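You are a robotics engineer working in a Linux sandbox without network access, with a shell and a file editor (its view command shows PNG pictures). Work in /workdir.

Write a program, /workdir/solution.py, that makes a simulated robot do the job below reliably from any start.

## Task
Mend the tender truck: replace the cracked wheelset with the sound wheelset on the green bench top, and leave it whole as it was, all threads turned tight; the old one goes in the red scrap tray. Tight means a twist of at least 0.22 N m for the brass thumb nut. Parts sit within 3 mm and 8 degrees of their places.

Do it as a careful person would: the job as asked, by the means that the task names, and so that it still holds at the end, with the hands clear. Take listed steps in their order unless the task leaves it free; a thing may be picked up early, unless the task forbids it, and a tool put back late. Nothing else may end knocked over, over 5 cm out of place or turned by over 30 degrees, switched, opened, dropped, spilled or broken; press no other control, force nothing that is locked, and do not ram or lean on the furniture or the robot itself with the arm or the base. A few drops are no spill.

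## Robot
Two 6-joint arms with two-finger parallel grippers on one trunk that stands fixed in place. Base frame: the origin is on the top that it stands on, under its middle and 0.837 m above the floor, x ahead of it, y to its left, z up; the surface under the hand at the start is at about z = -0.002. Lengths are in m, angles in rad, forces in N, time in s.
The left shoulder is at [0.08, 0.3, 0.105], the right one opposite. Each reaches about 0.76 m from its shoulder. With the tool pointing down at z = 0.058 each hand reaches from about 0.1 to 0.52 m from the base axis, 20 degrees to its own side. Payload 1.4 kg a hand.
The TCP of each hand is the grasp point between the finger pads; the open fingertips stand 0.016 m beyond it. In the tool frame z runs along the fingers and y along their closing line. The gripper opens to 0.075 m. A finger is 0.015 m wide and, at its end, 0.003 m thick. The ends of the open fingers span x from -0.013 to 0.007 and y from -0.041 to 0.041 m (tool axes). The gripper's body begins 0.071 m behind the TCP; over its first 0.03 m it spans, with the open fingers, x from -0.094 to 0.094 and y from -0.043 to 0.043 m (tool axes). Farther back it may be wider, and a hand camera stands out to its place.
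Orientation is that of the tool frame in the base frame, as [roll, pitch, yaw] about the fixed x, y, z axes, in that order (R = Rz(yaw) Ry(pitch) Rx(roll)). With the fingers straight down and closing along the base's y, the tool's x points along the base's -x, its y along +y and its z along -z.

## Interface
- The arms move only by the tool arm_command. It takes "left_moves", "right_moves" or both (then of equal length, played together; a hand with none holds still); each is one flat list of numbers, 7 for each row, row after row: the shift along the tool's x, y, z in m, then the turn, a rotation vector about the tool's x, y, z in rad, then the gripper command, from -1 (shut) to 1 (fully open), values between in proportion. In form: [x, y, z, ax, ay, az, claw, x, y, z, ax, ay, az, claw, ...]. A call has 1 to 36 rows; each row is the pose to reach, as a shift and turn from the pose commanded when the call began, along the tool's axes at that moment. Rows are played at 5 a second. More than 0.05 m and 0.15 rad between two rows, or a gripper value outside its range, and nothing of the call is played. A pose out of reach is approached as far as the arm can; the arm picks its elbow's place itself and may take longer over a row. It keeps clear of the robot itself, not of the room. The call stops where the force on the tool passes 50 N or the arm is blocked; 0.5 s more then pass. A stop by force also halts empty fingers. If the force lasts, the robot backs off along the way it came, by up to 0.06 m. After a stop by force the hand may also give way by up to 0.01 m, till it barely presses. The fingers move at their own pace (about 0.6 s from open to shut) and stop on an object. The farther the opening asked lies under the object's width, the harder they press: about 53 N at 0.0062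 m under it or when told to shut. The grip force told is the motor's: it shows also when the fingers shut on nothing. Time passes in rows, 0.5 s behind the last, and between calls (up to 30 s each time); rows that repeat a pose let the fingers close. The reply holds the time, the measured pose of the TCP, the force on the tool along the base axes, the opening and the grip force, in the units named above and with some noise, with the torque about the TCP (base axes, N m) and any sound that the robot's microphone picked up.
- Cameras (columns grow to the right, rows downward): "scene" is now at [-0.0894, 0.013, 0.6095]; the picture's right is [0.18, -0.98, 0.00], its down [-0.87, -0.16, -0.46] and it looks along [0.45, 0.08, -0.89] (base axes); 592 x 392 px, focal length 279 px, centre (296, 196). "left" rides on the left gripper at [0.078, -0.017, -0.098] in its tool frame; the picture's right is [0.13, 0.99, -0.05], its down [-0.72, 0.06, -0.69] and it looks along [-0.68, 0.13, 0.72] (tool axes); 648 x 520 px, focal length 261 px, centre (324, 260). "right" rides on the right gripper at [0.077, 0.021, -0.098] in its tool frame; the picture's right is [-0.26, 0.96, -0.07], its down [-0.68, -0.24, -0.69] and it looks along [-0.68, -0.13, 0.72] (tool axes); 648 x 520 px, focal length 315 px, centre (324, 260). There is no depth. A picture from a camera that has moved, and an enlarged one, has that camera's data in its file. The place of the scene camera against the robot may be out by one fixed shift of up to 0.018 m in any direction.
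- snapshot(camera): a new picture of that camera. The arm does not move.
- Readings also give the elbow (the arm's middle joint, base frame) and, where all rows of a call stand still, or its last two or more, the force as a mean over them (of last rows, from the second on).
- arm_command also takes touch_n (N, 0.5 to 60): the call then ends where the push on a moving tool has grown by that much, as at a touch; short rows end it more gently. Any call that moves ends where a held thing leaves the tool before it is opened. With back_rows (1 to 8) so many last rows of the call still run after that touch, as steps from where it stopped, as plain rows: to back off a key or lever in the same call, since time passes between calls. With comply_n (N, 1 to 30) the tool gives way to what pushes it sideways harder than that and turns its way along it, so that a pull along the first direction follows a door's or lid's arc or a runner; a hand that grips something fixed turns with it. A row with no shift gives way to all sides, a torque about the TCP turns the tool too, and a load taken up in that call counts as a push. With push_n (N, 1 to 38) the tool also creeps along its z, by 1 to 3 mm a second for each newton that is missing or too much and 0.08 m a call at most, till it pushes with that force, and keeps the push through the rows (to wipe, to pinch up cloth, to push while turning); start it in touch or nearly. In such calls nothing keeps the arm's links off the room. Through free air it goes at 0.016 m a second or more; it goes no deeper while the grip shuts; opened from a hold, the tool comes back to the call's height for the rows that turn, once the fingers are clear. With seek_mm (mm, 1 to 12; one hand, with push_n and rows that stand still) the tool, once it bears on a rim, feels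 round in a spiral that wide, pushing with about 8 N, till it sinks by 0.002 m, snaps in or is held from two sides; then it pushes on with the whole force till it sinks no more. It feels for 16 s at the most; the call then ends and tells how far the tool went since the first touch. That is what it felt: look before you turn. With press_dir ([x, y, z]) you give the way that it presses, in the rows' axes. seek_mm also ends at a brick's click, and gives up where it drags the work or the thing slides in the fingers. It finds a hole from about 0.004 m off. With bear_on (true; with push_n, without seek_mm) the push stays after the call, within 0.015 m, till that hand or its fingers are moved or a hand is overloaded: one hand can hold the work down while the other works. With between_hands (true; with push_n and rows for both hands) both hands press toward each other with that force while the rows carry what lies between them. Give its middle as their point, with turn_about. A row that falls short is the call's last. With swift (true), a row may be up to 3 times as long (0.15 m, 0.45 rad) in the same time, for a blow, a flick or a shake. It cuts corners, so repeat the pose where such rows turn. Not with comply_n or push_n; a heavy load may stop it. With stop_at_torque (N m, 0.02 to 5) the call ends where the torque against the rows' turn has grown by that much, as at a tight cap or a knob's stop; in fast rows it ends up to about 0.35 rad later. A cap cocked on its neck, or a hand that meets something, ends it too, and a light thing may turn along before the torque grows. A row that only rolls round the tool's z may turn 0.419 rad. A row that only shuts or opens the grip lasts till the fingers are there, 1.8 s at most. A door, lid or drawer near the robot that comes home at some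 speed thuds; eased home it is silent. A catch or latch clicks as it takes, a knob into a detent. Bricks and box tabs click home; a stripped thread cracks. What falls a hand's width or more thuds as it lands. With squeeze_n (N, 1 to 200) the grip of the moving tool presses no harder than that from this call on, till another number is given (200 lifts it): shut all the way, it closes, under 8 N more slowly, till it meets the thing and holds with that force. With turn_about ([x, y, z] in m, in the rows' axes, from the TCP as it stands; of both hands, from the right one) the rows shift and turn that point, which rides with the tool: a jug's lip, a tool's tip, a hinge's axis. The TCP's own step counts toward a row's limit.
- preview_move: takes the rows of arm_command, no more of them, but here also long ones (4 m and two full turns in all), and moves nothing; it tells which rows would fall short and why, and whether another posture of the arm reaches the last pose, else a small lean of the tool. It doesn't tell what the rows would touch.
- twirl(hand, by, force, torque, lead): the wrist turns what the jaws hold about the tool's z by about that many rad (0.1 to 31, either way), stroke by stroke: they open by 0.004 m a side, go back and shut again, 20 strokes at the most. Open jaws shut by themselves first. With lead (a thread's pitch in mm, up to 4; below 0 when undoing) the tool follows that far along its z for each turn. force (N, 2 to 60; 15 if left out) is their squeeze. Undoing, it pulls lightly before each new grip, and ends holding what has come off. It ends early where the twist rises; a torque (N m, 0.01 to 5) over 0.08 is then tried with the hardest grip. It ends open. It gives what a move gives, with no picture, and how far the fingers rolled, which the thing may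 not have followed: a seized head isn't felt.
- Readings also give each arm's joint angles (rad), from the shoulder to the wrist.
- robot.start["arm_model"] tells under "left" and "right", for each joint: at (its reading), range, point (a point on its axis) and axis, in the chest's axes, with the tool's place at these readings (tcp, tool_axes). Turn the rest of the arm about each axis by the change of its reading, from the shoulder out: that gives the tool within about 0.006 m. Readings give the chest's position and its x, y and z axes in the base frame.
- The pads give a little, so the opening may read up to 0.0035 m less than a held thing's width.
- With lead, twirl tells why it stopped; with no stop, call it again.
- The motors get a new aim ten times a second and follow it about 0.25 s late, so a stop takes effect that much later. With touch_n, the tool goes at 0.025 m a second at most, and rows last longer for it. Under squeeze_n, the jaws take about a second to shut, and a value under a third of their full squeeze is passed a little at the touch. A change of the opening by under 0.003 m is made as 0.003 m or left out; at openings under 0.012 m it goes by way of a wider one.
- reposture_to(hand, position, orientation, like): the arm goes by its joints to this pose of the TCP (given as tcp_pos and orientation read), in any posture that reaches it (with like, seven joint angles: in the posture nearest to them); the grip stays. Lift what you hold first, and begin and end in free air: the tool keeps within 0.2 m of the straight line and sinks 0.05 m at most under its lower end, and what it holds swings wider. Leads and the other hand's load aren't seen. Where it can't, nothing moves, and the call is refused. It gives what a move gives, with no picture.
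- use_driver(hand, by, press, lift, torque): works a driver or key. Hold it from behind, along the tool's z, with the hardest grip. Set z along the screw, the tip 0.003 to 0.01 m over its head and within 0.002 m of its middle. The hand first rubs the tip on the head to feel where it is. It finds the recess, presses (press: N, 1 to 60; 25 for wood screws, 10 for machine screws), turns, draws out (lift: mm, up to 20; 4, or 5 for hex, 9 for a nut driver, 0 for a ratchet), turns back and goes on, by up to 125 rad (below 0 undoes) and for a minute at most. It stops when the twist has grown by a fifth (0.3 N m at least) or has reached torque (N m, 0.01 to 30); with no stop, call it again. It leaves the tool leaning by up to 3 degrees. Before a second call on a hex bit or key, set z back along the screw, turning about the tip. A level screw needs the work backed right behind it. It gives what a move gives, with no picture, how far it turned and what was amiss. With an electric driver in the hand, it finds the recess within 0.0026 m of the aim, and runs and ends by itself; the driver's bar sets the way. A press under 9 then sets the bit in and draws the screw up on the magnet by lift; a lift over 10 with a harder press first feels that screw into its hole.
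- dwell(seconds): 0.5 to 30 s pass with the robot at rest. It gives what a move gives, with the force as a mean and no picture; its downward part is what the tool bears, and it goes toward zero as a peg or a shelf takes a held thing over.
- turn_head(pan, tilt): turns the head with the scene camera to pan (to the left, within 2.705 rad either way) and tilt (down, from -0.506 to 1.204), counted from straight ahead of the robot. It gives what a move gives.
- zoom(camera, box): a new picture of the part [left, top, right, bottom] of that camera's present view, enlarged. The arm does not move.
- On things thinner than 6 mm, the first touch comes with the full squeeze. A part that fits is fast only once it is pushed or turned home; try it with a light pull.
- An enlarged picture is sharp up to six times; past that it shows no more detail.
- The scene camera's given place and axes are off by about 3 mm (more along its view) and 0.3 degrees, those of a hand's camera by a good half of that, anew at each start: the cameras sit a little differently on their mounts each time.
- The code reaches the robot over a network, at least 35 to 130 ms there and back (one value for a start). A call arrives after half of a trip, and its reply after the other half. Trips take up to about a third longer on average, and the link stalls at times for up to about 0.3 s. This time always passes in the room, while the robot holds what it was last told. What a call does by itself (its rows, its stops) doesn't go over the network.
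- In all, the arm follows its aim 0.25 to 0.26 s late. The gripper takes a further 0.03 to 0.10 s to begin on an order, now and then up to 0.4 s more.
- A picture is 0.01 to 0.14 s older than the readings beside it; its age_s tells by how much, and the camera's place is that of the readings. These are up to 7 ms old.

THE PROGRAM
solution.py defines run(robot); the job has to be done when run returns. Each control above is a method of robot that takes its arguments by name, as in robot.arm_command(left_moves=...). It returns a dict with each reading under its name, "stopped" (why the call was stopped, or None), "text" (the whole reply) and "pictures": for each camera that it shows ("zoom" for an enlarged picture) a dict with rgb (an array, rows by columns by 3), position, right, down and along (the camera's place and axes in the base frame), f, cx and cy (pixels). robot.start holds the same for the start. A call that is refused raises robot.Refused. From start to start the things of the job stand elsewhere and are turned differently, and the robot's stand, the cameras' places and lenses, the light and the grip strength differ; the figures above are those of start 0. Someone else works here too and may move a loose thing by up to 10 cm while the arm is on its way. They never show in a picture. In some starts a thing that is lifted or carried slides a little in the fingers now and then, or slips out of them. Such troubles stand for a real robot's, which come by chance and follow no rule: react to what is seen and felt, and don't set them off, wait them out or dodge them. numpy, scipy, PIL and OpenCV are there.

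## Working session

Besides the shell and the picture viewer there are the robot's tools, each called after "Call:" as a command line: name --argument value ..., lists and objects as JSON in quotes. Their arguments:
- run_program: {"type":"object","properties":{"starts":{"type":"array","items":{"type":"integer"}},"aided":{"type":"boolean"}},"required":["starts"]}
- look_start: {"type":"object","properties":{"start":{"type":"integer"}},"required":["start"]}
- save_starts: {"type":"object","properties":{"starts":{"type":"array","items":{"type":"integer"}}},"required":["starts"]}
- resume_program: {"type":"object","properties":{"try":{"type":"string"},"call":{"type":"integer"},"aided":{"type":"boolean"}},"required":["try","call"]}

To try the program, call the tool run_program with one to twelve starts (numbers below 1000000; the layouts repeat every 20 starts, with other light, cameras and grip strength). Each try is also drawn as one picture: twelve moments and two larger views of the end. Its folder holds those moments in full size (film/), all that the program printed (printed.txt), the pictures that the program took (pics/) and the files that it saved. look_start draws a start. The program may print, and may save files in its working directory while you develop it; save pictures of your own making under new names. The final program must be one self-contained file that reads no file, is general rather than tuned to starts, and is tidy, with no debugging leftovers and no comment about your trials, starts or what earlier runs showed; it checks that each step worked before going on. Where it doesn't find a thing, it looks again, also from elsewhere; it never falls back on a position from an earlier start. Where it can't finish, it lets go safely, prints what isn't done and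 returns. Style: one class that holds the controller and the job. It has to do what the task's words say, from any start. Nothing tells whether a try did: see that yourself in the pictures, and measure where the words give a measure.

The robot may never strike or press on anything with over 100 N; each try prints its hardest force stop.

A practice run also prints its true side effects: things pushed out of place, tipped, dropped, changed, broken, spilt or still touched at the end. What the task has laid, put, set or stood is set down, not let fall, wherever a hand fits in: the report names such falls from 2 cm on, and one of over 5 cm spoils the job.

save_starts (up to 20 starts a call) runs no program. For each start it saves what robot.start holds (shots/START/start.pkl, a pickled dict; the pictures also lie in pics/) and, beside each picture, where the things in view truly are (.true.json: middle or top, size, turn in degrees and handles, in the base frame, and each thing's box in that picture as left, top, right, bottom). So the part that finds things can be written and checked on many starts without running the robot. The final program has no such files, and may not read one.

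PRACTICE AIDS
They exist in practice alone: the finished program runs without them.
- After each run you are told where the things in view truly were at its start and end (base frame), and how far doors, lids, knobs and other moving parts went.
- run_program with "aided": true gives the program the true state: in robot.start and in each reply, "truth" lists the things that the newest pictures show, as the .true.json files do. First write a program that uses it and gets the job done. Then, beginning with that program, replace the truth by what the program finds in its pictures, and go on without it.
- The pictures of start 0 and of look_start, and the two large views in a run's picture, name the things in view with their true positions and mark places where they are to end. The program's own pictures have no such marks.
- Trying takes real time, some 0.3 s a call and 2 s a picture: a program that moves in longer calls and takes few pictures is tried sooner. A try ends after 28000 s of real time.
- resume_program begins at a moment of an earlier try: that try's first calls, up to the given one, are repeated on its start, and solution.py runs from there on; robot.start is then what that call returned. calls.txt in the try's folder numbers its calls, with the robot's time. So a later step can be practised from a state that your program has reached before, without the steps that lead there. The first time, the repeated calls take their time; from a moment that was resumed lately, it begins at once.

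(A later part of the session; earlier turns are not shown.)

```bash
cd /workdir/dev; sed -n 620,1050p sol.py
```

```text
    def adopt(self, belief, change=None):
        """Take up a belief, altered by a change of the filter's state."""
        change = np.zeros(len(belief.cov)) if change is None else change
        self.scale, self.cov = belief.scale * np.exp(change[0]), belief.cov.copy()
        self.frames = {name: SimpleNamespace(**vars(f)) for name, f in belief.frames.items()}
        for frame in self.frames.values():
            shift, turn = change[frame.slot].reshape(2, 3)
            frame.pose = pose(frame.pose[:3, 3] + shift, (pose(turn=turn) @ frame.pose)[:3, :3])

    def read_pose(self, hand):
        turn = Rotation.from_euler("xyz", self.reading[hand + "_orientation"])
        return pose(self.reading[hand + "_tcp_pos"], turn.as_matrix())

    def follow(self, hand, read):
        """Move the believed hand along with its reading; the reading's error drifts on the way."""
        arm, frame = self.arms[hand], self.frames[hand]
        shift, turn = read[:3, 3] - arm.read[:3, 3], read @ inverse(arm.read)
        frame.pose = pose(frame.pose[:3, 3] + shift, (turn @ frame.pose)[:3, :3])
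        far, angle = np.linalg.norm(shift), np.linalg.norm(turn_of(turn))
        lean = np.linalg.norm(read[:3, 2] - arm.read[:3, 2])
        play = min(1, 0.15 + 200 * far + 30 * angle)
        self.loosen(hand, doubt(0.7 * play + 20 * far + 2 * angle + 5 * lean,
                                0.2 * play + 4 * far + 0.3 * angle + 1.5 * lean))
        arm.read = read

    # ------------------------------------------------------------ seeing

    def view(self, camera, middle=None, width=None):
        """Take a picture; with a point and a width in metres, an enlarged one of that place."""
        eye = camera + " camera"
        window = None
        if middle is not None:
            window = zoom_box(self.lenses[camera], carry(inverse(self.world(eye)), middle), width)
        if window:
            picture = self.robot.zoom(camera=camera, box=window)["pictures"]["zoom"]
        else:
            picture = self.robot.snapshot(camera=camera)["pictures"][camera]
        if camera in HANDS:
            self.follow(camera, camera_pose(picture) @ inverse(self.arms[camera].mount))
        for hand, arm in self.arms.items():
            self.frames[hand].shape = gripper_shape(self.reading[hand + "_finger_gap"])
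            self.frames[hand + " arm"].shape = arm_shape(arm, self.reading[hand + "_joint angles"])
        return SimpleNamespace(camera=camera, eye=eye, picture=picture,
                               image=np.float32(picture["rgb"] * self.gains[camera]))

    def balance(self, view):
        """Take the colour cast out of a camera's pictures, by the robot's own grey parts."""
        pixels = np.argwhere(view.picture["rgb"].max(2) < 250)[::37, ::-1]
        own = self.hidden(view, carry(self.world(view.eye), rays_through(view.picture, pixels)))
        greys = cv2.blur(view.picture["rgb"], (5, 5))[pixels[own, 1], pixels[own, 0]] + 4.0
        self.gains[view.camera] = np.median(greys.mean(1, keepdims=True) / greys, axis=0)

    def outline(self, view, names, alone=False):
        """The edge samples of these things that the view should show, with the rest or alone."""
        camera = self.world(view.eye)
        points, steps, owners = [], [], []
        for name in names:
            frame, size = self.world(name), self.size(name)
            eye = carry(inverse(frame), camera[:3, 3]) / size
            edges = edges_seen_from(self.frames[name].shape, eye) * size
            points.append(carry(frame, edges[:, :3]))
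            steps.append(edges[:, 3:] @ frame[:3, :3].T)
            owners += [name] * len(edges)
        points, steps = np.vstack(points), np.vstack(steps)
        local = carry(inverse(camera), points)
        pixels = project(view.picture, local)
        tangents = project(view.picture, local + steps @ camera[:3, :3]) - pixels
        lengths = np.linalg.norm(tangents, axis=1)
        limits = np.array(view.image.shape[1::-1]) - 5
        shown = np.flatnonzero((local[:, 2] > 0.02) & (lengths > 0.2)
                               & ((pixels > 4) & (pixels < limits)).all(1))
        owners = np.array(owners)
        shown = shown[~self.hidden(view, points[shown], owners[shown], names if alone else None)]
        return SimpleNamespace(points=points[shown], local=local[shown], pixels=pixels[shown],
                               normals=unit(tangents[shown])[:, ::-1] * [1, -1],
                               lengths=lengths[shown], weights=np.minimum(lengths[shown] / 5, 1),
                               owners=owners[shown])

    def hidden(self, view, points, owners=None, names=None):
        """Which points lie behind the known things and the robot's parts, or behind those named."""
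        eye = self.world(view.eye)[:3, 3]
        hidden = np.zeros(len(points), bool)
        for name in names or self.frames:
            frame = self.frames[name]
            if frame.shape and name != view.camera + " arm":
                back, size = inverse(self.world(name)), self.size(name)
                margin = -0.2 if name in SHAPES else 1.5 if name == view.camera else 4
                rows = ~hidden & ((owners != name) | (name not in HANDS))
                hidden[rows] = hidden_by(frame.shape, carry(back, points[rows]) / size,
                                         carry(back, eye) / size, margin)
        return hidden

    def jacobian(self, view, samples):
        """How the samples' pixels move with the filter's state: samples by 2 by state."""
        local = samples.local
        slope = np.concatenate([np.tile(np.eye(2), (len(local), 1, 1)),
                                -(local[:, :2] / local[:, 2:])[..., None]], axis=2)
        slope = slope * (view.picture["f"] / local[:, 2:, None]) @ self.world(view.eye)[:3, :3].T
        result = np.zeros((len(local), 2, len(self.cov)))
        movers = [(view.eye, slice(None), -1)]
        movers += [(name, samples.owners == name, 1) for name in set(samples.owners)]
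        for mover, rows, sign in movers:
            for name in self.lineage(mover):
                frame = self.frames[name]
                axes = sign * self.world(frame.parent)[:3, :3]
                lever = (samples.points[rows] - self.world(name)[:3, 3])[:, None]
                result[rows, :, frame.slot] += np.concatenate(
                    [slope[rows] @ axes, np.cross(lever, slope[rows]) @ axes], axis=2)
                if name in SHAPES:
                    result[rows, :, 0] = (slope[rows] * lever).sum(2)
        return result

    def search(self, view, names, cov):
        """The change of state, within this uncertainty, that best lays the things on edges."""
        samples = self.outline(view, names)
        if len(samples.points) < 12:
            return np.zeros(len(cov))
        some = self.random.permutation(len(samples.points))[:400]
        pixels, normals, weights = samples.pixels[some], samples.normals[some], samples.weights[some]
        root = matrix_root(cov)
        motion = self.jacobian(view, samples)[some] @ root
        across = np.einsum("ni,nij->nj", normals, motion)
        modes = np.linalg.svd(across, full_matrices=False)[2][:12].T
        motion, across = np.float32(motion @ modes), across @ modes
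        blur = np.percentile(np.linalg.norm(across, axis=1), 95)
        if blur < 1.2:
            return np.zeros(len(cov))

        def settle(guess):
            for tolerance in np.minimum((3, 2.5, 2, 1.5, 1.2), blur):
                offsets, trust, _ = nearest_edges(view.image, pixels + motion @ guess, normals, tolerance)
                weighted = across.T * trust * weights / (2 * tolerance) ** 2
                guess = guess + np.linalg.solve(weighted @ across + np.eye(len(guess)),
                                                weighted @ offsets - guess)
            hits = nearest_edges(view.image, pixels + motion @ guess, normals, 1)[2]
            return hits @ weights / weights.sum() - 0.003 * guess @ guess, tuple(guess)

        maps, sway = edge_maps(view.image), np.percentile(np.abs(across), 90, axis=0) + 1e-6
        leaders, step, spread = np.zeros((1, len(sway))), 1.2 * np.minimum(1, 4 * sway / blur), blur / 4
        for _ in range(2 + int(1.5 * np.log2(blur))):
            spread = max(spread, 1.3)
            guesses = self.random.choice(leaders, 1000) + step * self.random.normal(size=(1000, len(sway)))
            guesses = np.vstack([leaders, guesses])
            placings = np.float32(pixels) + np.tensordot(np.float32(guesses), motion, (1, 2))
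            scores = edge_support(maps, placings, normals, weights, spread) - 0.002 * (guesses**2).sum(1)
            leaders = []
            while len(leaders) < 12 and np.isfinite(scores.max()):
                leaders.append(guesses[scores.argmax()])
                scores[np.linalg.norm((guesses - leaders[-1]) * sway, axis=1) < 2.5 * spread] = -np.inf
            step, spread = np.minimum(1.2 * spread / sway, 0.5), 0.75 * spread
        return root @ modes @ max(map(settle, [np.zeros(len(sway)), *leaders[:8]]))[1]

    def fit(self, views, names):
        """Update the belief from these views; tell for each thing what share of its edges is hit."""
        prior = self.belief()
        root, cov = matrix_root(prior.cov), prior.cov
        change = np.zeros(len(cov))
        for count, newest in enumerate(views, 1):
            for width in (1, 0.4):
                change = change + self.search(newest, names, width**2 * cov)
                self.adopt(prior, change)
            for tolerance in (2, 1.4, 1, 0.8):
                self.adopt(prior, change)
                information, pull, tally = np.eye(len(cov)), np.zeros(len(cov)), []
                for view in views[:count]:
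                    samples = self.outline(view, names)
                    if len(samples.points) < 6:
                        continue
                    offsets, trust, hits = nearest_edges(view.image, samples.pixels, samples.normals, tolerance)
                    trust *= unrivalled(samples.pixels, samples.normals, samples.lengths, offsets)
                    across = np.einsum("ni,nij->nj", samples.normals, self.jacobian(view, samples))
                    weighted = (across @ root).T * trust * samples.weights / (1.6 * tolerance) ** 2
                    information += weighted @ across @ root
                    pull += weighted @ (offsets + across @ change)
                    tally.append((samples, hits))
                change = root @ np.linalg.solve(information, pull)
            cov = root @ np.linalg.solve(information, root.T)
            self.adopt(prior, change)
        self.cov = cov
        return {name: sum((s.weights * hits) @ (s.owners == name) for s, hits in tally)
                / max(sum(s.weights @ (s.owners == name) for s, _ in tally), 10) for name in names}

    # ------------------------------------------------------------ finding things

    def set_up_head(self, pan, tilt):
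        """Aim the head at the bench, and place its camera by the robot's own base plates."""
        self.note(self.robot.turn_head(pan=pan, tilt=tilt))
        self.lenses["scene"] = self.robot.snapshot(camera="scene")["pictures"]["scene"]
        self.place("scene camera", camera_pose(self.lenses["scene"]), None, doubt(11, 0.3))
        self.balance(self.view("scene"))
        views = [self.view("scene", (0.06, side * 0.3, 0), 0.32) for side in SIDES]
        for view in views:
            red, green, blue = np.moveaxis(view.image, 2, 0)
            greenness = cv2.GaussianBlur((green - red) / (green + red + blue + 30), (0, 0), 0.7)
            view.image = np.dstack([600 * greenness.clip(0, np.percentile(greenness, 65))] * 3)
        before = self.belief()
        if self.fit(views, ["plates"])["plates"] < 0.5:
            self.adopt(before)

    def bench_height(self):
        return self.world("bench")[2, 3]

    def from_above(self, view, height=0.0):
        """A view's colours, laid on the bench grid at this height over the bench."""
        points = BENCH_GRID + (self.bench_height() + height) * UP
        pixels = project(view.picture, carry(inverse(self.world(view.eye)), points))
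        return cv2.remap(view.image, pixels.astype(np.float32), None, cv2.INTER_LINEAR)

    def points_at(self, view, pixels, height):
        """The points at this height that a view shows in these pixels."""
        camera = self.world(view.eye)
        rays = rays_through(view.picture, pixels) @ camera[:3, :3].T
        return camera[:3, 3] + rays * (height - camera[2, 3]) / rays[..., 2:].clip(None, -0.01)

    def find_truck(self):
        """Find the truck in its jig: a wooden oblong on the green that bears out the model."""
        top = colour_masks(self.from_above(self.view("scene"), 0.02))
        offsets = np.stack(np.meshgrid(*[np.arange(-64, 65) * CELL] * 2, indexing="ij"), axis=-1)
        headings, scores = np.arange(-180, 0, 5) * DEG, []
        for heading in headings:
            beyond = (np.abs(offsets @ pose(turn=heading * UP)[:2, :2]) - (0.115, 0.055)).max(2)
            inner, ring = beyond < 0, (beyond > 0.005) & (beyond < 0.025)
            scores.append(cv2.filter2D(np.float32(top.warm & ~top.red), -1, inner / inner.sum())
                          + cv2.filter2D(np.float32(top.green), -1, 0.6 * ring / ring.sum()))
        best, headings = np.max(scores, axis=0), headings[np.argmax(scores, axis=0)]
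        before = self.belief()
        for _ in range(5):
            cell = np.unravel_index(best.argmax(), best.shape)
            best[np.linalg.norm(BENCH_GRID - BENCH_GRID[cell], axis=2) < 0.02] = 0
            self.place("jig", pose(BENCH_GRID[cell], headings[cell] * UP), "bench",
                       doubt((8, 8, 0.3), (0, 0, 3)))
            for name in ASSEMBLY:
                self.seat(name)
            close = self.view("scene", self.spot("truck", (0, 0, -20))[:3, 3], 0.3)
            shares = self.fit([close], ["jig", *ASSEMBLY])
            if min(shares["jig"], shares["keeper"]) > 0.7:
                return self.pick_out_cracked(close)
            self.adopt(before)
        return False

    def redness(self, view, name):
        """How red the reddest quarter of a wheelset's visible treads is."""
        rim = spokes(np.array([0, 1, 0]), 22.5, 40)
        treads = np.vstack([rim + (0, side * 37, 0) for side in SIDES])
        seen = view.image[self.pixels_of(view, carry(self.world(name), treads * self.size(name)))] + 4
        return np.percentile([1, *seen[:, 0] / seen[:, 1]], 75)

    def pixels_of(self, view, points):
        """The rows and columns at which the view shows these points, as far as it does."""
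        local = carry(inverse(self.world(view.eye)), points[~self.hidden(view, points)])
        pixels = np.round(project(view.picture, local)).astype(int)[:, ::-1]
        return tuple(pixels[((pixels >= 0) & (pixels < view.image.shape[:2])).all(1)].T)

    def pick_out_cracked(self, view):
        """The cracked wheelset is the one with red bands."""
        lead = self.redness(view, "cracked") - self.redness(view, "sound")
        if lead < 0:
            for table in (self.frames, self.seats):
                table["cracked"], table["sound"] = table["sound"], table["cracked"]
        self.seats["spare"] = self.seats["cracked"]
        return abs(lead) > 0.5

    def find_tray(self):
        """Find the red tray; its frame lies on its floor, with y along its length."""
        red = np.uint8(colour_masks(self.from_above(self.view("scene"), 0.015)).red)
        red = cv2.morphologyEx(red, cv2.MORPH_OPEN, np.ones((5, 5), np.uint8))
        patches = cv2.findContours(red, cv2.RETR_EXTERNAL, cv2.CHAIN_APPROX_SIMPLE)[0]
        patch = max(patches, key=cv2.contourArea, default=None)
        if patch is None or cv2.contourArea(patch) * CELL**2 < 0.008:
            return False
        corners = cv2.boxPoints(cv2.minAreaRect(patch))[:, ::-1] * CELL + BENCH_GRID[0, 0, :2]
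        across, along = sorted(np.diff(corners[:3], axis=0), key=np.linalg.norm)
        self.tray_size = np.linalg.norm([across, along], axis=1)
        self.place("tray", pose((*corners.mean(0), 0.004), np.arctan2(*across[::-1]) * UP), "bench",
                   doubt(0, 0))
        return True

    def explained(self, view):
        """Which cells of the bench grid the view shows known things in front of."""
        coarse = BENCH_GRID[2::4, 2::4] + self.bench_height() * UP
        known = self.hidden(view, coarse.reshape(-1, 3)).reshape(coarse.shape[:2])
        return grown(np.kron(known, np.ones((4, 4))), 0.01)

    def survey(self):
        """Map where the bench is bare, and where something large stands on it that may be tall."""
        view = self.view("scene")
        floor = colour_masks(self.from_above(view))
        plates = (np.abs(BENCH_GRID[..., :2]) < (0.12, 0.42)).all(2)
        low = density(floor.green | floor.red | plates | self.explained(view), 0.005) > 0.5
        self.bare_room, self.tall = room_within(floor.green), grown(~grown(low, 0.045), 0.045)

    def bare_at_first(self):
        return room_within(colour_masks(self.first_sight).green) > 0

    def ground(self, bare_cells, but=None):
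        """The height of what stands on, or close by, each cell of the bench grid."""
        heights = np.float32(self.bench_height() + LOW_THINGS * ~bare_cells)
        for name in self.things(but):
            points = self.rim_points(name)
            np.maximum.at(heights, grid_cells(points), points[:, 2])
        return cv2.dilate(heights, disc(0.015))

    def strange_wood(self):
        """The cells of the bench grid with unexplained wood on them, amid the green."""
        view = self.view("scene")
        self.first_sight = self.from_above(view)
        floor = colour_masks(self.first_sight)
        return (floor.warm & ~self.explained(view) & ~grown(floor.red, 0.012)
                & (density(floor.green, 0.07) > 0.2))

    def newcomers(self, name, near):
        """The cells of the bench grid where a part may be: what is on them is new, or near this point."""
        floor = self.from_above(self.view("scene"))
        changed = np.abs(cv2.GaussianBlur(floor - self.first_sight, (0, 0), 1)).max(2) > 22
        nearby = np.linalg.norm((BENCH_GRID - near)[..., :2], axis=2) < 0.1
        colours = colour_masks(floor)
        alike = ~colours.green
        if name == "nut":
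            alike = alike & self.bare_at_first() | grown(colours.brass, 0.005)
        return (changed | nearby) & alike & ~grown(self.tall, 0.02)

    def guesses(self, name, view, mask, middle, roll):
        """Poses near a point at which a part would explain many edges in the mask, the best first."""
        maps, back = edge_maps(view.image, mask), inverse(self.world(view.eye))
        centres = np.float32(5 * np.argwhere((mask & ~colour_masks(view.image).green)[::5, ::5])[:, ::-1])
        guesses = []
        for heading in np.linspace(0, 2 * np.pi, 1501 if roll is ANYHOW else 75, endpoint=False):
            if roll is ANYHOW:
                lies = [(0, 0.1), (0, 0.4), (np.pi, 0.1), (np.pi, 0.4), (np.pi / 2, 0.1), (np.pi / 2, 0.7)]
                lean = self.random.normal(*self.random.choice(lies)), self.random.uniform(-0.85, 0.85) ** 3
                height = 0.08 * self.random.random() ** 2
            else:
                lean, height = (roll * DEG, 0), 0
            turn = Rotation.from_euler("xyz", (*lean, heading)).as_matrix()
            guess = pose((*middle[:2], self.bench_height() + height)) @ self.resting(name, turn)
            self.place(name, guess, None, doubt(0, 0))
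            samples = self.outline(view, [name], alone=True)
            spots = self.points_at(view, centres, guess[2, 3])
            near = np.linalg.norm(spots - guess[:3, 3], axis=1) < 0.075
            if len(samples.points) > 12 and near.any():
                some = self.random.permutation(len(samples.points))[:90]
                template = samples.pixels[some] - project(view.picture, carry(back, guess[:3, 3]))
                support = edge_support(maps, centres[near, None] + np.float32(template),
                                       samples.normals[some], samples.weights[some], 3)
                guesses.append((support.max() * stoutness(template), pose(spots[near][support.argmax()], turn)))
        return [guess for _, guess in sorted(guesses, key=itemgetter(0), reverse=True)]

    def likeness(self, name, view, mask):
        """Fit a part to a view, and tell how well it shows there within the mask."""
        share = self.fit([view], [name])[name]
        shown, whole = (self.outline(view, [name], alone) for alone in (False, True))
        if len(shown.points) < 12:
            return 0.0
        if name in WHEELSETS and (self.redness(view, name) > 1.7) != (name == "cracked"):
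            return 0.0
        columns, rows = np.int32(shown.pixels).T
        return share * stoutness(shown.pixels) * min(1, 1.2 * mask[rows, columns].sum() / len(whole.points))

    def unclaimed(self, name, view, suspects):
        """The pixels that show these cells of the bench grid, less those on the edges of other things."""
        pixels = np.moveaxis(np.indices(view.image.shape[:2])[::-1], 0, -1)
        cells = grid_cells(self.points_at(view, pixels, self.bench_height()))
        mask = np.uint8(suspects[cells])
        if name == "nut":
            brass = cv2.dilate(np.uint8(colour_masks(view.image).brass), np.ones((41, 41), np.uint8))
            mask &= brass | self.bare_at_first()[cells]
        known = self.outline(view, self.things(name))
        halves = known.normals[:, ::-1] * [-0.5, 0.5] * known.lengths[:, None]
        strokes = np.stack([known.pixels - halves, known.pixels + halves], axis=1)
        return cv2.polylines(mask, list(np.int32(strokes + 0.5)), False, 0, 3) > 0

    def hunt(self, name, view, middle, suspects, roll):
        """Look near a point for a part that is rolled over by so many degrees; give its likeness and pose."""
        mask, tumbled = self.unclaimed(name, view, suspects), roll is ANYHOW
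        play = doubt((4, 4, 8), 6) if tumbled else doubt((3, 3, 2.5), (1, 1, 3))
        before, ground = self.belief(), self.ground(self.bare_at_first(), name)

        def assess(guess):
            for _ in range(2):
                self.place(name, guess, None, play)
                share, guess, rim = self.likeness(name, view, mask), self.world(name), self.rim_points(name)
                self.adopt(before)
            afloat = (rim[:, 2] - ground[grid_cells(rim)]).min()
            return share - 10 * max(afloat - 0.003, 0), guess

        tried = []
        for guess in self.guesses(name, view, mask, middle, roll):
            rivals = sum(np.linalg.norm((guess - other)[:2, 3]) < 0.012 for other in tried)
            if rivals < 5 and len(tried) < (20 if tumbled else 6):
                tried.append(guess)
        best = max([(0.0, None), *map(assess, tried)], key=itemgetter(0))
        for _ in range(16 if tumbled and best[0] > 0.45 else 0):
            ray = unit((best[1] - self.world(view.eye))[:3, 3])
            guess = pose(self.random.normal(0, 0.02) * ray) @ best[1] @ pose(turn=self.random.normal(0, 0.12, 3))
            best = max(best, assess(guess), key=itemgetter(0))
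        self.adopt(before)
        return best

    def find(self, name, near, suspects, rolls):
        """Search these cells of the bench grid for a part, from the head and then from the hands."""
        self.place(name, pose(near - UP), None, doubt(0, 0))
        eye, middles = self.world("scene camera")[:3, 3], []
        scores = density(suspects, 0.012 if name == "nut" else 0.04)
        while scores.max() > 0.2:
            cell = BENCH_GRID[np.unravel_index(scores.argmax(), scores.shape)]
            scores[np.linalg.norm(BENCH_GRID - cell, axis=2) < 0.06] = 0
            middles.append(cell + 0.05 * (eye - cell))
        middles.sort(key=lambda middle: np.linalg.norm(middle - near))
        best = (0.55, None)
        for camera, middle in [*product(["scene"], middles[:12]), *product(HANDS, [near])]:
            if camera in HANDS and not self.peer(camera, middle):
                continue
            view, region = self.view(camera, middle, 0.28), grown(suspects, 0.1 if camera in HANDS else 0.015)
            for roll in rolls:
                merit, guess = self.hunt(name, view, middle, region, roll)
                if roll is ANYHOW:
                    merit -= 0.03 + 0.4 * np.linalg.norm(middle - near)
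                best = max(best, (merit - 0.1 * (camera in HANDS), guess), key=itemgetter(0))
            if best[0] > (0.65 if name in WHEELSETS else 0.78):
                break
        if best[1] is None:
            return False
        sunk = self.bench_height() + (self.resting(name, best[1][:3, :3]) - best[1])[2, 3]
        ray = eye - best[1][:3, 3]
        self.place(name, pose(max(sunk, 0) * ray / ray[2]) @ best[1], None, FOUND_PLAY)
        return True

    # ------------------------------------------------------------ moving
    # A target is a pose that the hand is truly to have; an aim is one in terms of its readings.

    def note(self, reply):
```

```bash
cd /workdir/dev; sed -n 1050,1500p sol.py
```

```text
    def note(self, reply):
        self.reading = reply
        for hand in HANDS:
            self.follow(hand, self.read_pose(hand))
        return reply

    def aim_for(self, hand, target):
        true, read = self.world(hand), self.arms[hand].read
        return pose((target + read - true)[:3, 3], (read @ inverse(true) @ target)[:3, :3])

    def reachable(self, hand, aim):
        """The aim, leaned as little as it takes to reach it, and the joints' angles there."""
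        chain = self.arms[hand].chain
        axis = unit(np.cross(aim[:3, 3] - chain.points[0], UP))
        for lean in np.r_[0:6, 6:20:2, 20:70:4, -5:-30:-5] * DEG:
            leaned = pose(aim[:3, 3], (pose(turn=lean * axis) @ aim)[:3, :3])
            angles = joint_angles(chain, leaned)
            if angles is not None:
                return leaned, angles
        raise RuntimeError(f"the {hand} hand cannot reach its next place")

    def moves(self, hand, rows):
        """Rows of an aim and a claw value each, in the form that the robot takes."""
        steps = [(inverse(self.arms[hand].aim) @ aim, claw) for aim, claw in rows]
        return {hand + "_moves": [round(float(value), 7) for step, claw in steps
                                  for value in (*step[:3, 3], *turn_of(step), claw)]}

    def command(self, hand, rows, **options):
        """Play these rows; tell whether the hand went all the way."""
        arm = self.arms[hand]
        for first in range(0, len(rows), 36):
            batch = rows[first:first + 36]
            reply = self.note(self.robot.arm_command(**self.moves(hand, batch), **options))
            arm.aim, arm.claw = batch[-1]
            if reply["stopped"] or "out of reach" in reply["text"]:
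                arm.aim = arm.read
                if self.held(hand) and "left the tool" in reply["text"]:
                    raise LookupError(f"the {self.held(hand)[0]} has slipped out of the fingers")
                return False
        return True

    def play(self, hand, aims, stride=0.012):
        """Move through these aims in straight lines."""
        arm, rows = self.arms[hand], []
        for start, end in zip([arm.aim, *aims], aims):
            count = 1 + int(max(np.linalg.norm((end - start)[:3, 3]) / stride,
                                angle_between(start, end) / 0.12))
            rows += [(between(start, end, (k + 1) / count), arm.claw) for k in range(count)]
        return self.command(hand, rows)

    def rise(self, hand, height, stride=0.006):
        self.play(hand, [self.reachable(hand, raised(self.arms[hand].aim, height))[0]], stride)

    def glide(self, hand, target):
        self.play(hand, [self.reachable(hand, self.aim_for(hand, target))[0]])

    def settle(self, hand, target):
        """Come to rest at the target, with a fading wiggle that frees the joints of their friction."""
        arm = self.arms[hand]
        aim, angles = self.reachable(hand, pose(arm.trim) @ self.aim_for(hand, target))
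        wiggle = [forward(arm.chain, angles + 2.6 * (-0.8) ** k * DEAD_BANDS)[0] for k in range(7)]
        self.play(hand, [aim, *wiggle, aim])
        arm.trim = (0.4 * arm.trim + 0.6 * (aim - arm.read)[:3, 3]).clip(-2.5 * MM, 2.5 * MM)

    def clearances(self, hand, aims):
        """How high above what stands on the bench the hand and its load are at each aim."""
        ground, true, read = self.ground(self.bare_room > 0), self.world(hand), self.arms[hand].read
        load = [self.rim_points(name) for name in self.held(hand)]
        gripper = carry(true, [FINGERTIP * UP, *finger_points(0.06), *gripper_underside(0.06)])
        points = np.vstack([*load, gripper]) - true[:3, 3]
        paths = [points @ (aim @ inverse(read))[:3, :3].T + (aim + true - read)[:3, 3] for aim in aims]
        return np.array([(path[:, 2] - ground[grid_cells(path)]).min() for path in paths])

    def route(self, hand, target):
        """Aims that lead to the target over what is in the way: well above it, or low with a part in hand."""
        arm, laden = self.arms[hand], self.held(hand)
        (start, first), (end, last) = (self.reachable(hand, aim)
                                       for aim in (arm.aim, self.aim_for(hand, target)))
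        count = 2 + int(max(np.abs(last - first).max() / 0.1, np.linalg.norm((end - start)[:2, 3]) / 0.014))
        direct = [pose(point, forward(arm.chain, angles)[0][:3, :3]) for point, angles
                  in zip(np.linspace(start[:3, 3], end[:3, 3], count), np.linspace(first, last, count))]
        heights = np.linspace(start[2, 3], end[2, 3], count)
        margin, lowest = (0.014, heights.min()) if laden else (0.03, heights.clip(0.11))
        aims, lifts = direct, 0
        for _ in range(3 if laden else 1):
            needed = heights + lifts - self.clearances(hand, aims) + margin
            needed = np.minimum(np.maximum.accumulate(needed), np.maximum.accumulate(needed[::-1])[::-1])
            lifts = np.maximum(needed, lowest) - heights
            aims = [self.reachable(hand, raised(aim, lift))[0] for aim, lift in zip(direct, lifts)]
        return [*aims, end]

    def travel(self, hand, target):
        arm = self.arms[hand]
        if not self.play(hand, self.route(hand, target), 0.02):
            raise LookupError(f"the {hand} hand was held up on its way")
        if differ(arm.aim, arm.read, 8, 8):
            arm.aim = arm.read  # a row that fell short has left the robot with another aim

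    def clear_of_robot(self, hand, angles):
        """Whether the arm can go to these joint angles, and round about there, without meeting the robot."""
        arm = self.arms[hand]
        now = np.array(self.reading[hand + "_joint angles"])[arm.chain.used]
        aims = [forward(arm.chain, step)[0] for step in np.linspace(now, angles, 4)]
        aims += [pose(shift + rise * UP) @ aims[-1] for rise in (0, 0.015) for shift in spokes(UP, 0.008, 5)]
        rows = [(aim, 1) for aim in aims]
        return "would meet" not in self.robot.preview_move(**self.moves(hand, rows))["text"]

    def pinch(self, hand, squeeze=200):
        self.command(hand, [(self.arms[hand].aim, -1)], squeeze_n=squeeze)

    def release(self, hand):
        for name in self.held(hand):
            self.place(name, self.world(name), None, FOUND_PLAY)
        gap = self.reading[hand + "_finger_gap"] + JAW_ROOM + 0.0015
        self.command(hand, [(self.arms[hand].aim, claw_for(gap))], squeeze_n=200)

    def withdraw(self):
        """Take the hands to their resting places, high up before their shoulders."""
        for hand, arm in self.arms.items():
            rest = grip_pose((0.27, 1.06 * arm.chain.points[0, 1], 0.165), 0, 8 * DEG)
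            if np.linalg.norm((rest - self.world(hand))[:3, 3]) > 0.02:
                self.travel(hand, rest)

    def peer(self, hand, point):
        """Hold a hand's camera over a point, if the arm gets there."""
        x, y, _ = point - self.arms[hand].chain.points[0]
        vantage = grip_pose((*point[:2], self.bench_height() + 0.115), np.arctan2(y, x))
        if np.isinf(strain(self.arms[hand].chain, vantage)) or grown(self.tall, 0.05)[grid_cells(point)]:
            return False
        self.withdraw()
        self.arms[hand].claw = 1.0
        self.travel(hand, vantage)
        return True

    # ------------------------------------------------------------ choosing grips and places

    def width(self, name, grip):
        """How wide a part is between the fingers in this grip."""
        return HANDLING[name].widths[np.abs(grip[:3, 1]).argmax()] * self.size(name)

    def level_pose(self, name):
        """A part's pose without the turn that its round shape leaves free."""
        frame = self.world(name)
        if name == "keeper":
            return frame
        axis = frame[:3, 2 if name == "nut" else 1]
        level = unit(np.cross(axis, UP))
        if name != "nut":
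            return pose(frame[:3, 3], np.c_[level, axis, np.cross(level, axis)])
        if abs(axis[2]) < 0.95:
            return pose(frame[:3, 3], np.c_[np.cross(level, axis), level, axis])
        return pose(frame[:3, 3], (np.pi * (axis[2] < 0), 0, 0))

    def workable(self, hand, name, target, width):
        """Whether a hand can work up and down at a part, round this width, clear of other things."""
        body, fingers = (carry(target, points(width + JAW_ROOM)) for points in (gripper_underside, finger_points))
        cells = grid_cells(body)
        ground = np.select([self.tall[cells], self.bare_room[cells] == 0], [0.11, LOW_THINGS], 0.004)
        if min((body[:, 2] - ground).min(), fingers[:, 2].min() + 0.004) < self.bench_height():
            return False
        aim = self.aim_for(hand, target)
        for rise in (HANDLING[name].lift * self.size(name) + 0.003, -0.004):
            angles = joint_angles(self.arms[hand].chain, raised(aim, rise), 0.06)
            if angles is None:
                return False
        if (self.covered(body, name, 6).any() or self.covered(fingers, name, 0.3).any()
                or self.tall[grid_cells(fingers)].any()):
            return False
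        return self.clear_of_robot(hand, angles)

    def parking_places(self, name):
        """Free frames on the bench for a part; the cheap ones have a short, bare lane to the truck."""
        spots, turns = BENCH_GRID[::6, ::6].reshape(-1, 3), np.arange(0, 360, 30) * DEG
        spots = spots[(np.linalg.norm(spots, axis=1) > 0.12) & (np.abs(spots[:, 1]) < 0.12 + spots[:, 0])]
        truck = self.relative("truck", "bench")
        poses = np.array([pose(turn=(heading_of(truck) + turn) * UP) for turn in turns])
        spines = spots[:, None, None] + [carry(frame, HANDLING[name].spine) * self.size(name) for frame in poses]
        lanes = truck[:3, 3] * (1, 1, 0) - spots
        room = np.array([self.bare_room[grid_cells(spines + share * lanes[:, None, None])].min(2)
                         for share in np.linspace(0, 1, 16)])
        costs = (np.linalg.norm(lanes, axis=1)[:, None] * (8 + 30 * (room < 0.03).mean(0))
                 + 80 * (0.06 - room[0]).clip(0) + 15 * (0.16 - spots[:, :1]).clip(0))
        if name == "nut":
            frames, rivals = self.parking_places("keeper")
            lane = np.linspace(truck[:2, 3], frames[rivals.argmin(), :2, 3], 16)
            costs += 80 * (0.12 - cKDTree(lane).query(spots[:, None, :2])[0]).clip(0)
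        else:
            costs += np.sin(turns) ** 2
        free = room[0] > 0.036
        return (np.array([pose(spot) for spot in spots])[:, None] @ poses)[free], costs[free]

    def places(self, name, where):
        """The frames on which a part may be put in the truck, the tray or on the bench, with costs."""
        if where == "bench":
            return self.parking_places(name)
        if where == "tray":
            turns = np.arange(0, 360, 30) * DEG
            return np.array([pose(turn=turn * UP) for turn in turns]), 2 * np.sin(turns) ** 2
        seat, turns = np.multiply(self.seats[name], self.size(name)), HANDLING[name].turns
        return np.array([pose(seat, turn * DEG * UP) for turn in turns]), np.zeros(len(turns))

    def lie(self, name, where, grip):
        """How a part is put on its place: upright, or as nearly so as this grip allows."""
        if where == "truck":
            return pose()
        lean = max(np.arccos(-grip[2, 2].clip(-1, 1)) - max(TILTS) * DEG, 0)
        return self.resting(name, pose(turn=lean * unit(np.cross(UP, grip[:3, 2])))[:3, :3])

    def choose(self, name, where, grips):
        """The cheapest plan for these grips (cost, hand, pose on the part) that works, or None."""
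        frames, costs = self.places(name, where)
        options = []
        for cost, hand, grip in grips:
            places = frames @ self.lie(name, where, grip)
            totals = cost + costs + strain(self.arms[hand].chain, self.world(where) @ places @ grip)
            options += [(totals[k], hand, grip, places[k]) for k in np.argsort(totals)[:1000] if totals[k] < np.inf]
        for _, hand, grip, place in sorted(options, key=itemgetter(0))[:4000]:
            if self.workable(hand, name, self.world(where) @ place @ grip, self.width(name, grip)):
                return SimpleNamespace(name=name, where=where, place=place, hand=hand, grip=grip)
        return None

    def possible_grips(self, name, rise=0.0):
        """The cost, the hand and its pose on the part for each grip that can be taken now."""
        source, grips = self.level_pose(name), []
        if self.frames[name].parent in HANDS:
            return [(0, self.frames[name].parent, inverse(self.frames[name].pose))]
        for hand, hold, tilt in product(HANDS, HANDLING[name].holds, np.multiply(TILTS, DEG)):
            hold = pose(hold[:3, 3] * self.size(name), hold[:3, :3])
            grip = hold @ grip_pose((rise + 5 * MM * abs(np.sin(tilt))) * UP, 0, tilt)
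            cost = (strain(self.arms[hand].chain, source @ grip) + 4 * np.arccos(-grip[2, 2].clip(-1, 1))
                    + 60 * abs(hold[0, 3]) + self.random.random() * max(self.setbacks - 1, 0))
            if ((source @ hold)[2, 2] > 0.5 and cost < np.inf
                    and self.workable(hand, name, source @ grip, self.width(name, grip))):
                grips.append((cost, hand, grip))
        return sorted(grips, key=itemgetter(0))

    def plan(self, name, where):
        """Choose a hand, a grip and a place; on the bench, if no grip serves all the way."""
        grips = self.possible_grips(name)
        upright = [(cost, hand, grip) for cost, hand, grip in grips if grip[2, 2] < -0.75]
        return self.choose(name, where, upright) or self.choose(name, "bench", grips)

    # ------------------------------------------------------------ handling parts

    def look(self, hand, where, pulling=False):
        """Fit the truck or a loose part, and what the hand holds, to new pictures of two cameras."""
        on_jig = (np.abs(self.relative(where, "jig")[:2, 3]) < (0.125, 0.06)).all()
        roots = {hand, where, "jig"} if on_jig else {hand, where}
        names = [name for name in self.frames if name in SHAPES and roots & set(self.lineage(name))]
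        views = [self.view("scene", self.spot(where)[:3, 3] - 0.01 * UP, 0.27), self.view(hand)]
        for name in names:
            self.unsettle(name, 8 if pulling and name == "truck" else 1)
        before = self.belief()
        shares = self.fit(views, names)
        doubtful = [[name] for name in names if name in HANDLING and shares[name] < 0.62]
        for group, order in product([names, *doubtful], (views, views[::-1])):
            if all(shares[name] > 0.62 for name in group if name in HANDLING):
                continue
            best = self.belief()
            if group is names:
                self.adopt(before)
                self.loosen(hand, doubt(3, 0.9))
            else:
                self.unsettle(group[0], 4)
            anew = {**shares, **self.fit(order, group)}
            if sum(anew.values()) > sum(shares.values()):
                shares = anew
            else:
                self.adopt(best)
        if max(shares.values()) < 0.5:
            self.adopt(before)
        self.anchor(hand, "jig" if on_jig else where)
        return shares

    def anchor(self, hand, seen):
        """Note a hand's error at the fixed jig; one far from that means that a loose part has moved."""
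        arm, seeming = self.arms[hand], self.world(hand)
        if seen == "jig":
            arm.error = pose((seeming - arm.read)[:3, 3], turn_of(seeming @ inverse(arm.read)))
        usual = pose((arm.read + arm.error)[:3, 3], turn_of(arm.error @ arm.read))
        if differ(seeming, usual, 16, 7):
            for name in {hand, seen} - set(self.held(hand)):
                self.place(name, usual @ inverse(seeming) @ self.world(name), None, FOUND_PLAY)

    def watch(self, hand, name, where=None, pulling=False):
        """Look, and make sure that a part still is where it is taken to be."""
        frame = self.frames[name]
        if frame.parent == hand and not self.grips(hand, name, inverse(frame.pose)):
            raise LookupError(f"the {name} is not between the fingers")
        where = where or ("truck" if frame.parent == "truck" else name)
        shares = self.look(hand, where, pulling)
        if shares[name] < 0.5 or shares[where] < 0.4:
            raise LookupError(f"the {name} is not where it was")

    def grips(self, hand, name, grip):
        return -0.006 < self.reading[hand + "_finger_gap"] - self.width(name, grip) < 0.003

    def approach(self, hand, name, grip):
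        """Bring the open fingers round a part, looking on the way."""
        planned = self.level_pose(name) @ grip
        self.arms[hand].claw = claw_for(self.width(name, grip) + JAW_ROOM)
        for go, distance in ((self.travel, 0.04), (self.glide, 0.02)):
            go(hand, backed(self.level_pose(name) @ grip, distance))
            self.watch(hand, name)
            if differ(self.level_pose(name) @ grip, planned, 12, 12):
                raise LookupError(f"the {name} lies otherwise than it seemed")
        self.centre(hand, name, grip)

    def centre(self, hand, name, grip):
        for tolerance in (1.6, 1.6, 3, 4):
            self.settle(hand, self.level_pose(name) @ grip)
            self.watch(hand, name)
            if np.linalg.norm((self.level_pose(name) @ grip - self.world(hand))[:3, 3]) < tolerance * MM:
                return
        raise LookupError(f"the fingers do not get round the {name}")

    def lift_off(self, hand, name, height):
        """Lift a part off the truck from this height on it; go back down if it holds."""
        start = self.arms[hand].aim
        for rise in (0.009, HANDLING[name].lift * self.size(name) + 0.008):
            self.play(hand, [self.reachable(hand, raised(start, rise))[0]], 0.003)
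            self.watch(hand, name, "truck", pulling=True)
            if self.relative(name, "truck")[2, 3] < height + 0.7 * (rise - 0.006):
                self.play(hand, [start], 0.002)
                self.release(hand)
                raise LookupError(f"the {name} does not come off the truck")

    def pick(self, plan):
        """Take hold of the part and lift it out of its place."""
        name, hand = plan.name, plan.hand
        self.approach(hand, name, plan.grip)
        self.pinch(hand)
        if not self.grips(hand, name, plan.grip):
            raise LookupError(f"the fingers missed the {name}")
        source = self.frames[name]
        self.place(name, inverse(plan.grip), hand, HELD_PLAY)
        if source.parent == "truck":
            self.lift_off(hand, name, source.pose[2, 3])
        else:
            self.rise(hand, HANDLING[name].lift * self.size(name) + 0.003, 0.003)
            self.watch(hand, name)

    def hand_for(self, plan):
        """The hand's pose that brings the part to its place, as it now sits in the fingers."""
        return self.world(plan.where) @ plan.place @ inverse(self.frames[plan.name].pose)

    def over_tray(self, hand):
        """Whether the tray still lies all round the middle that it had."""
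        ring = carry(self.world("tray"), spokes(UP, 0.42, 48) * (*self.tray_size, 0))
        green = np.hstack([colour_masks(view.image).green[self.pixels_of(view, ring)]
                           for view in (self.view("scene"), self.view(hand))])
        return green.sum() <= 0.1 * len(green)

    def touch_down(self, hand):
        """Lower the hand until what it holds is borne by something; tell whether it is."""
        arm = self.arms[hand]
        while self.world(hand)[2, 3] > self.bench_height():
            height = arm.read[2, 3]
            self.rise(hand, -0.003)
            if height - arm.read[2, 3] < 1.2 * MM and (arm.read - arm.aim)[2, 3] > 4 * MM:
                return self.play(hand, [arm.read])
        return False

    def set_down(self, plan):
        self.travel(plan.hand, raised(self.hand_for(plan), 0.035 if plan.where == "tray" else 0.014))
        self.look(plan.hand, plan.name)
        if plan.where == "tray" and not self.over_tray(plan.hand):
            raise LookupError("the tray is not where it was")
        self.glide(plan.hand, raised(self.hand_for(plan), 0.004))
        if not self.touch_down(plan.hand):
            raise LookupError(f"the {plan.name} met nothing to stand on")

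    def insert(self, plan):
        """Feel the part into its seat on the truck, looking after every step."""
        name, hand, arm = plan.name, plan.hand, self.arms[plan.hand]
        hover = HANDLING[name].lift * self.size(name)
        heights = np.arange(HANDLING[name].clear + 10, HANDLING[name].lift, -10) * self.size(name)
        for go, height in zip((self.travel, self.glide, self.glide), heights):
            go(hand, raised(self.hand_for(plan), height))
            self.watch(hand, name, "truck")
        for attempt in range(12):
            stray = np.r_[self.random.normal(0, 0.2 * MM * min(attempt // 2, 4), 2), hover]
            for _ in range(3):
                self.settle(hand, pose(stray) @ self.hand_for(plan))
                self.watch(hand, name, "truck")
                miss = (self.world("truck") @ plan.place - self.world(name))[:3, 3] + stray
                if np.linalg.norm(miss[:2]) < 0.6 * MM:
                    break
            height, sunk = hover, np.inf
            while sunk > 4 * MM:
                self.rise(hand, (arm.read - arm.aim)[2, 3] - min(height + 0.004, 0.01), 0.002)
                self.watch(hand, name, "truck")
                sunk = height - (self.world(name) - self.world("truck") @ plan.place)[2, 3]
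                height -= sunk
                if height < 1.2 * MM:
                    self.play(hand, [arm.read])
                    return
            hover = height + 0.003
        raise LookupError(f"the {name} does not go into its seat")

    def let_go(self, plan):
        self.release(plan.hand)
        if plan.where == "truck":
            self.seat(plan.name)
        elif plan.where == "bench":
            self.place(plan.name, plan.place, "bench", HANDLING[plan.name].play)
        else:
            self.seats.pop(plan.name, None)
        self.play(plan.hand, [self.reachable(plan.hand, backed(self.arms[plan.hand].aim, 0.025))[0]], 0.006)
        if plan.where == "bench" and plan.place[2, 2] < 0.99:
            raise LookupError(f"the {plan.name} was stood on a corner to turn it over")
        self.watch(plan.hand, plan.name)

    def draw_clear(self, name):
        """Press the fingertips on a part that no grip gets round, and draw it toward free room."""
        points = self.rim_points(name)
        top = np.r_[points[:, :2].mean(0), points[:, 2].max()]
        shift = max(spokes(UP, 0.035, 16), key=lambda way: sum(
            self.bare_room[grid_cells(points + share * way)].clip(0, 0.015).sum() for share in (0.4, 0.7, 1)))
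        options = []
        for hand, heading, tilt in product(HANDS, range(0, 360, 20), (0, 16, -16)):
            target = grip_pose(top, heading * DEG, tilt * DEG)
            options.append((strain(self.arms[hand].chain, target) + abs(tilt) / 8, hand, target))
        for cost, hand, target in sorted(options, key=itemgetter(0)):
            if cost < np.inf and all(self.workable(hand, name, end, 0) for end in (target, pose(shift) @ target)):
                break
        else:
            return
        arm = self.arms[hand]
        arm.claw = claw_for(JAW_ROOM)
        self.travel(hand, raised(target, 0.03))
        self.watch(hand, name)
        self.glide(hand, raised(target, 0.004))
        if self.touch_down(hand):
            pressing = raised(arm.aim, -0.014)
            self.play(hand, [pressing, pose(shift) @ pressing], 0.0025)
            self.play(hand, [arm.read])
            self.place(name, pose(shift) @ self.world(name), None, FOUND_PLAY)
        self.rise(hand, 0.03)

    def put_aside(self):
        """Set down on the bench what a hand still holds, and open the fingers."""
        for hand, arm in self.arms.items():
            if self.held(hand) and self.reading[hand + "_finger_gap"] > 0.003:
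                self.move(self.held(hand)[0], "bench")
            elif arm.claw == -1:
                self.release(hand)

    def shows(self, name):
        """Whether the head's camera sees a part where it is taken to be."""
        before = self.belief()
```

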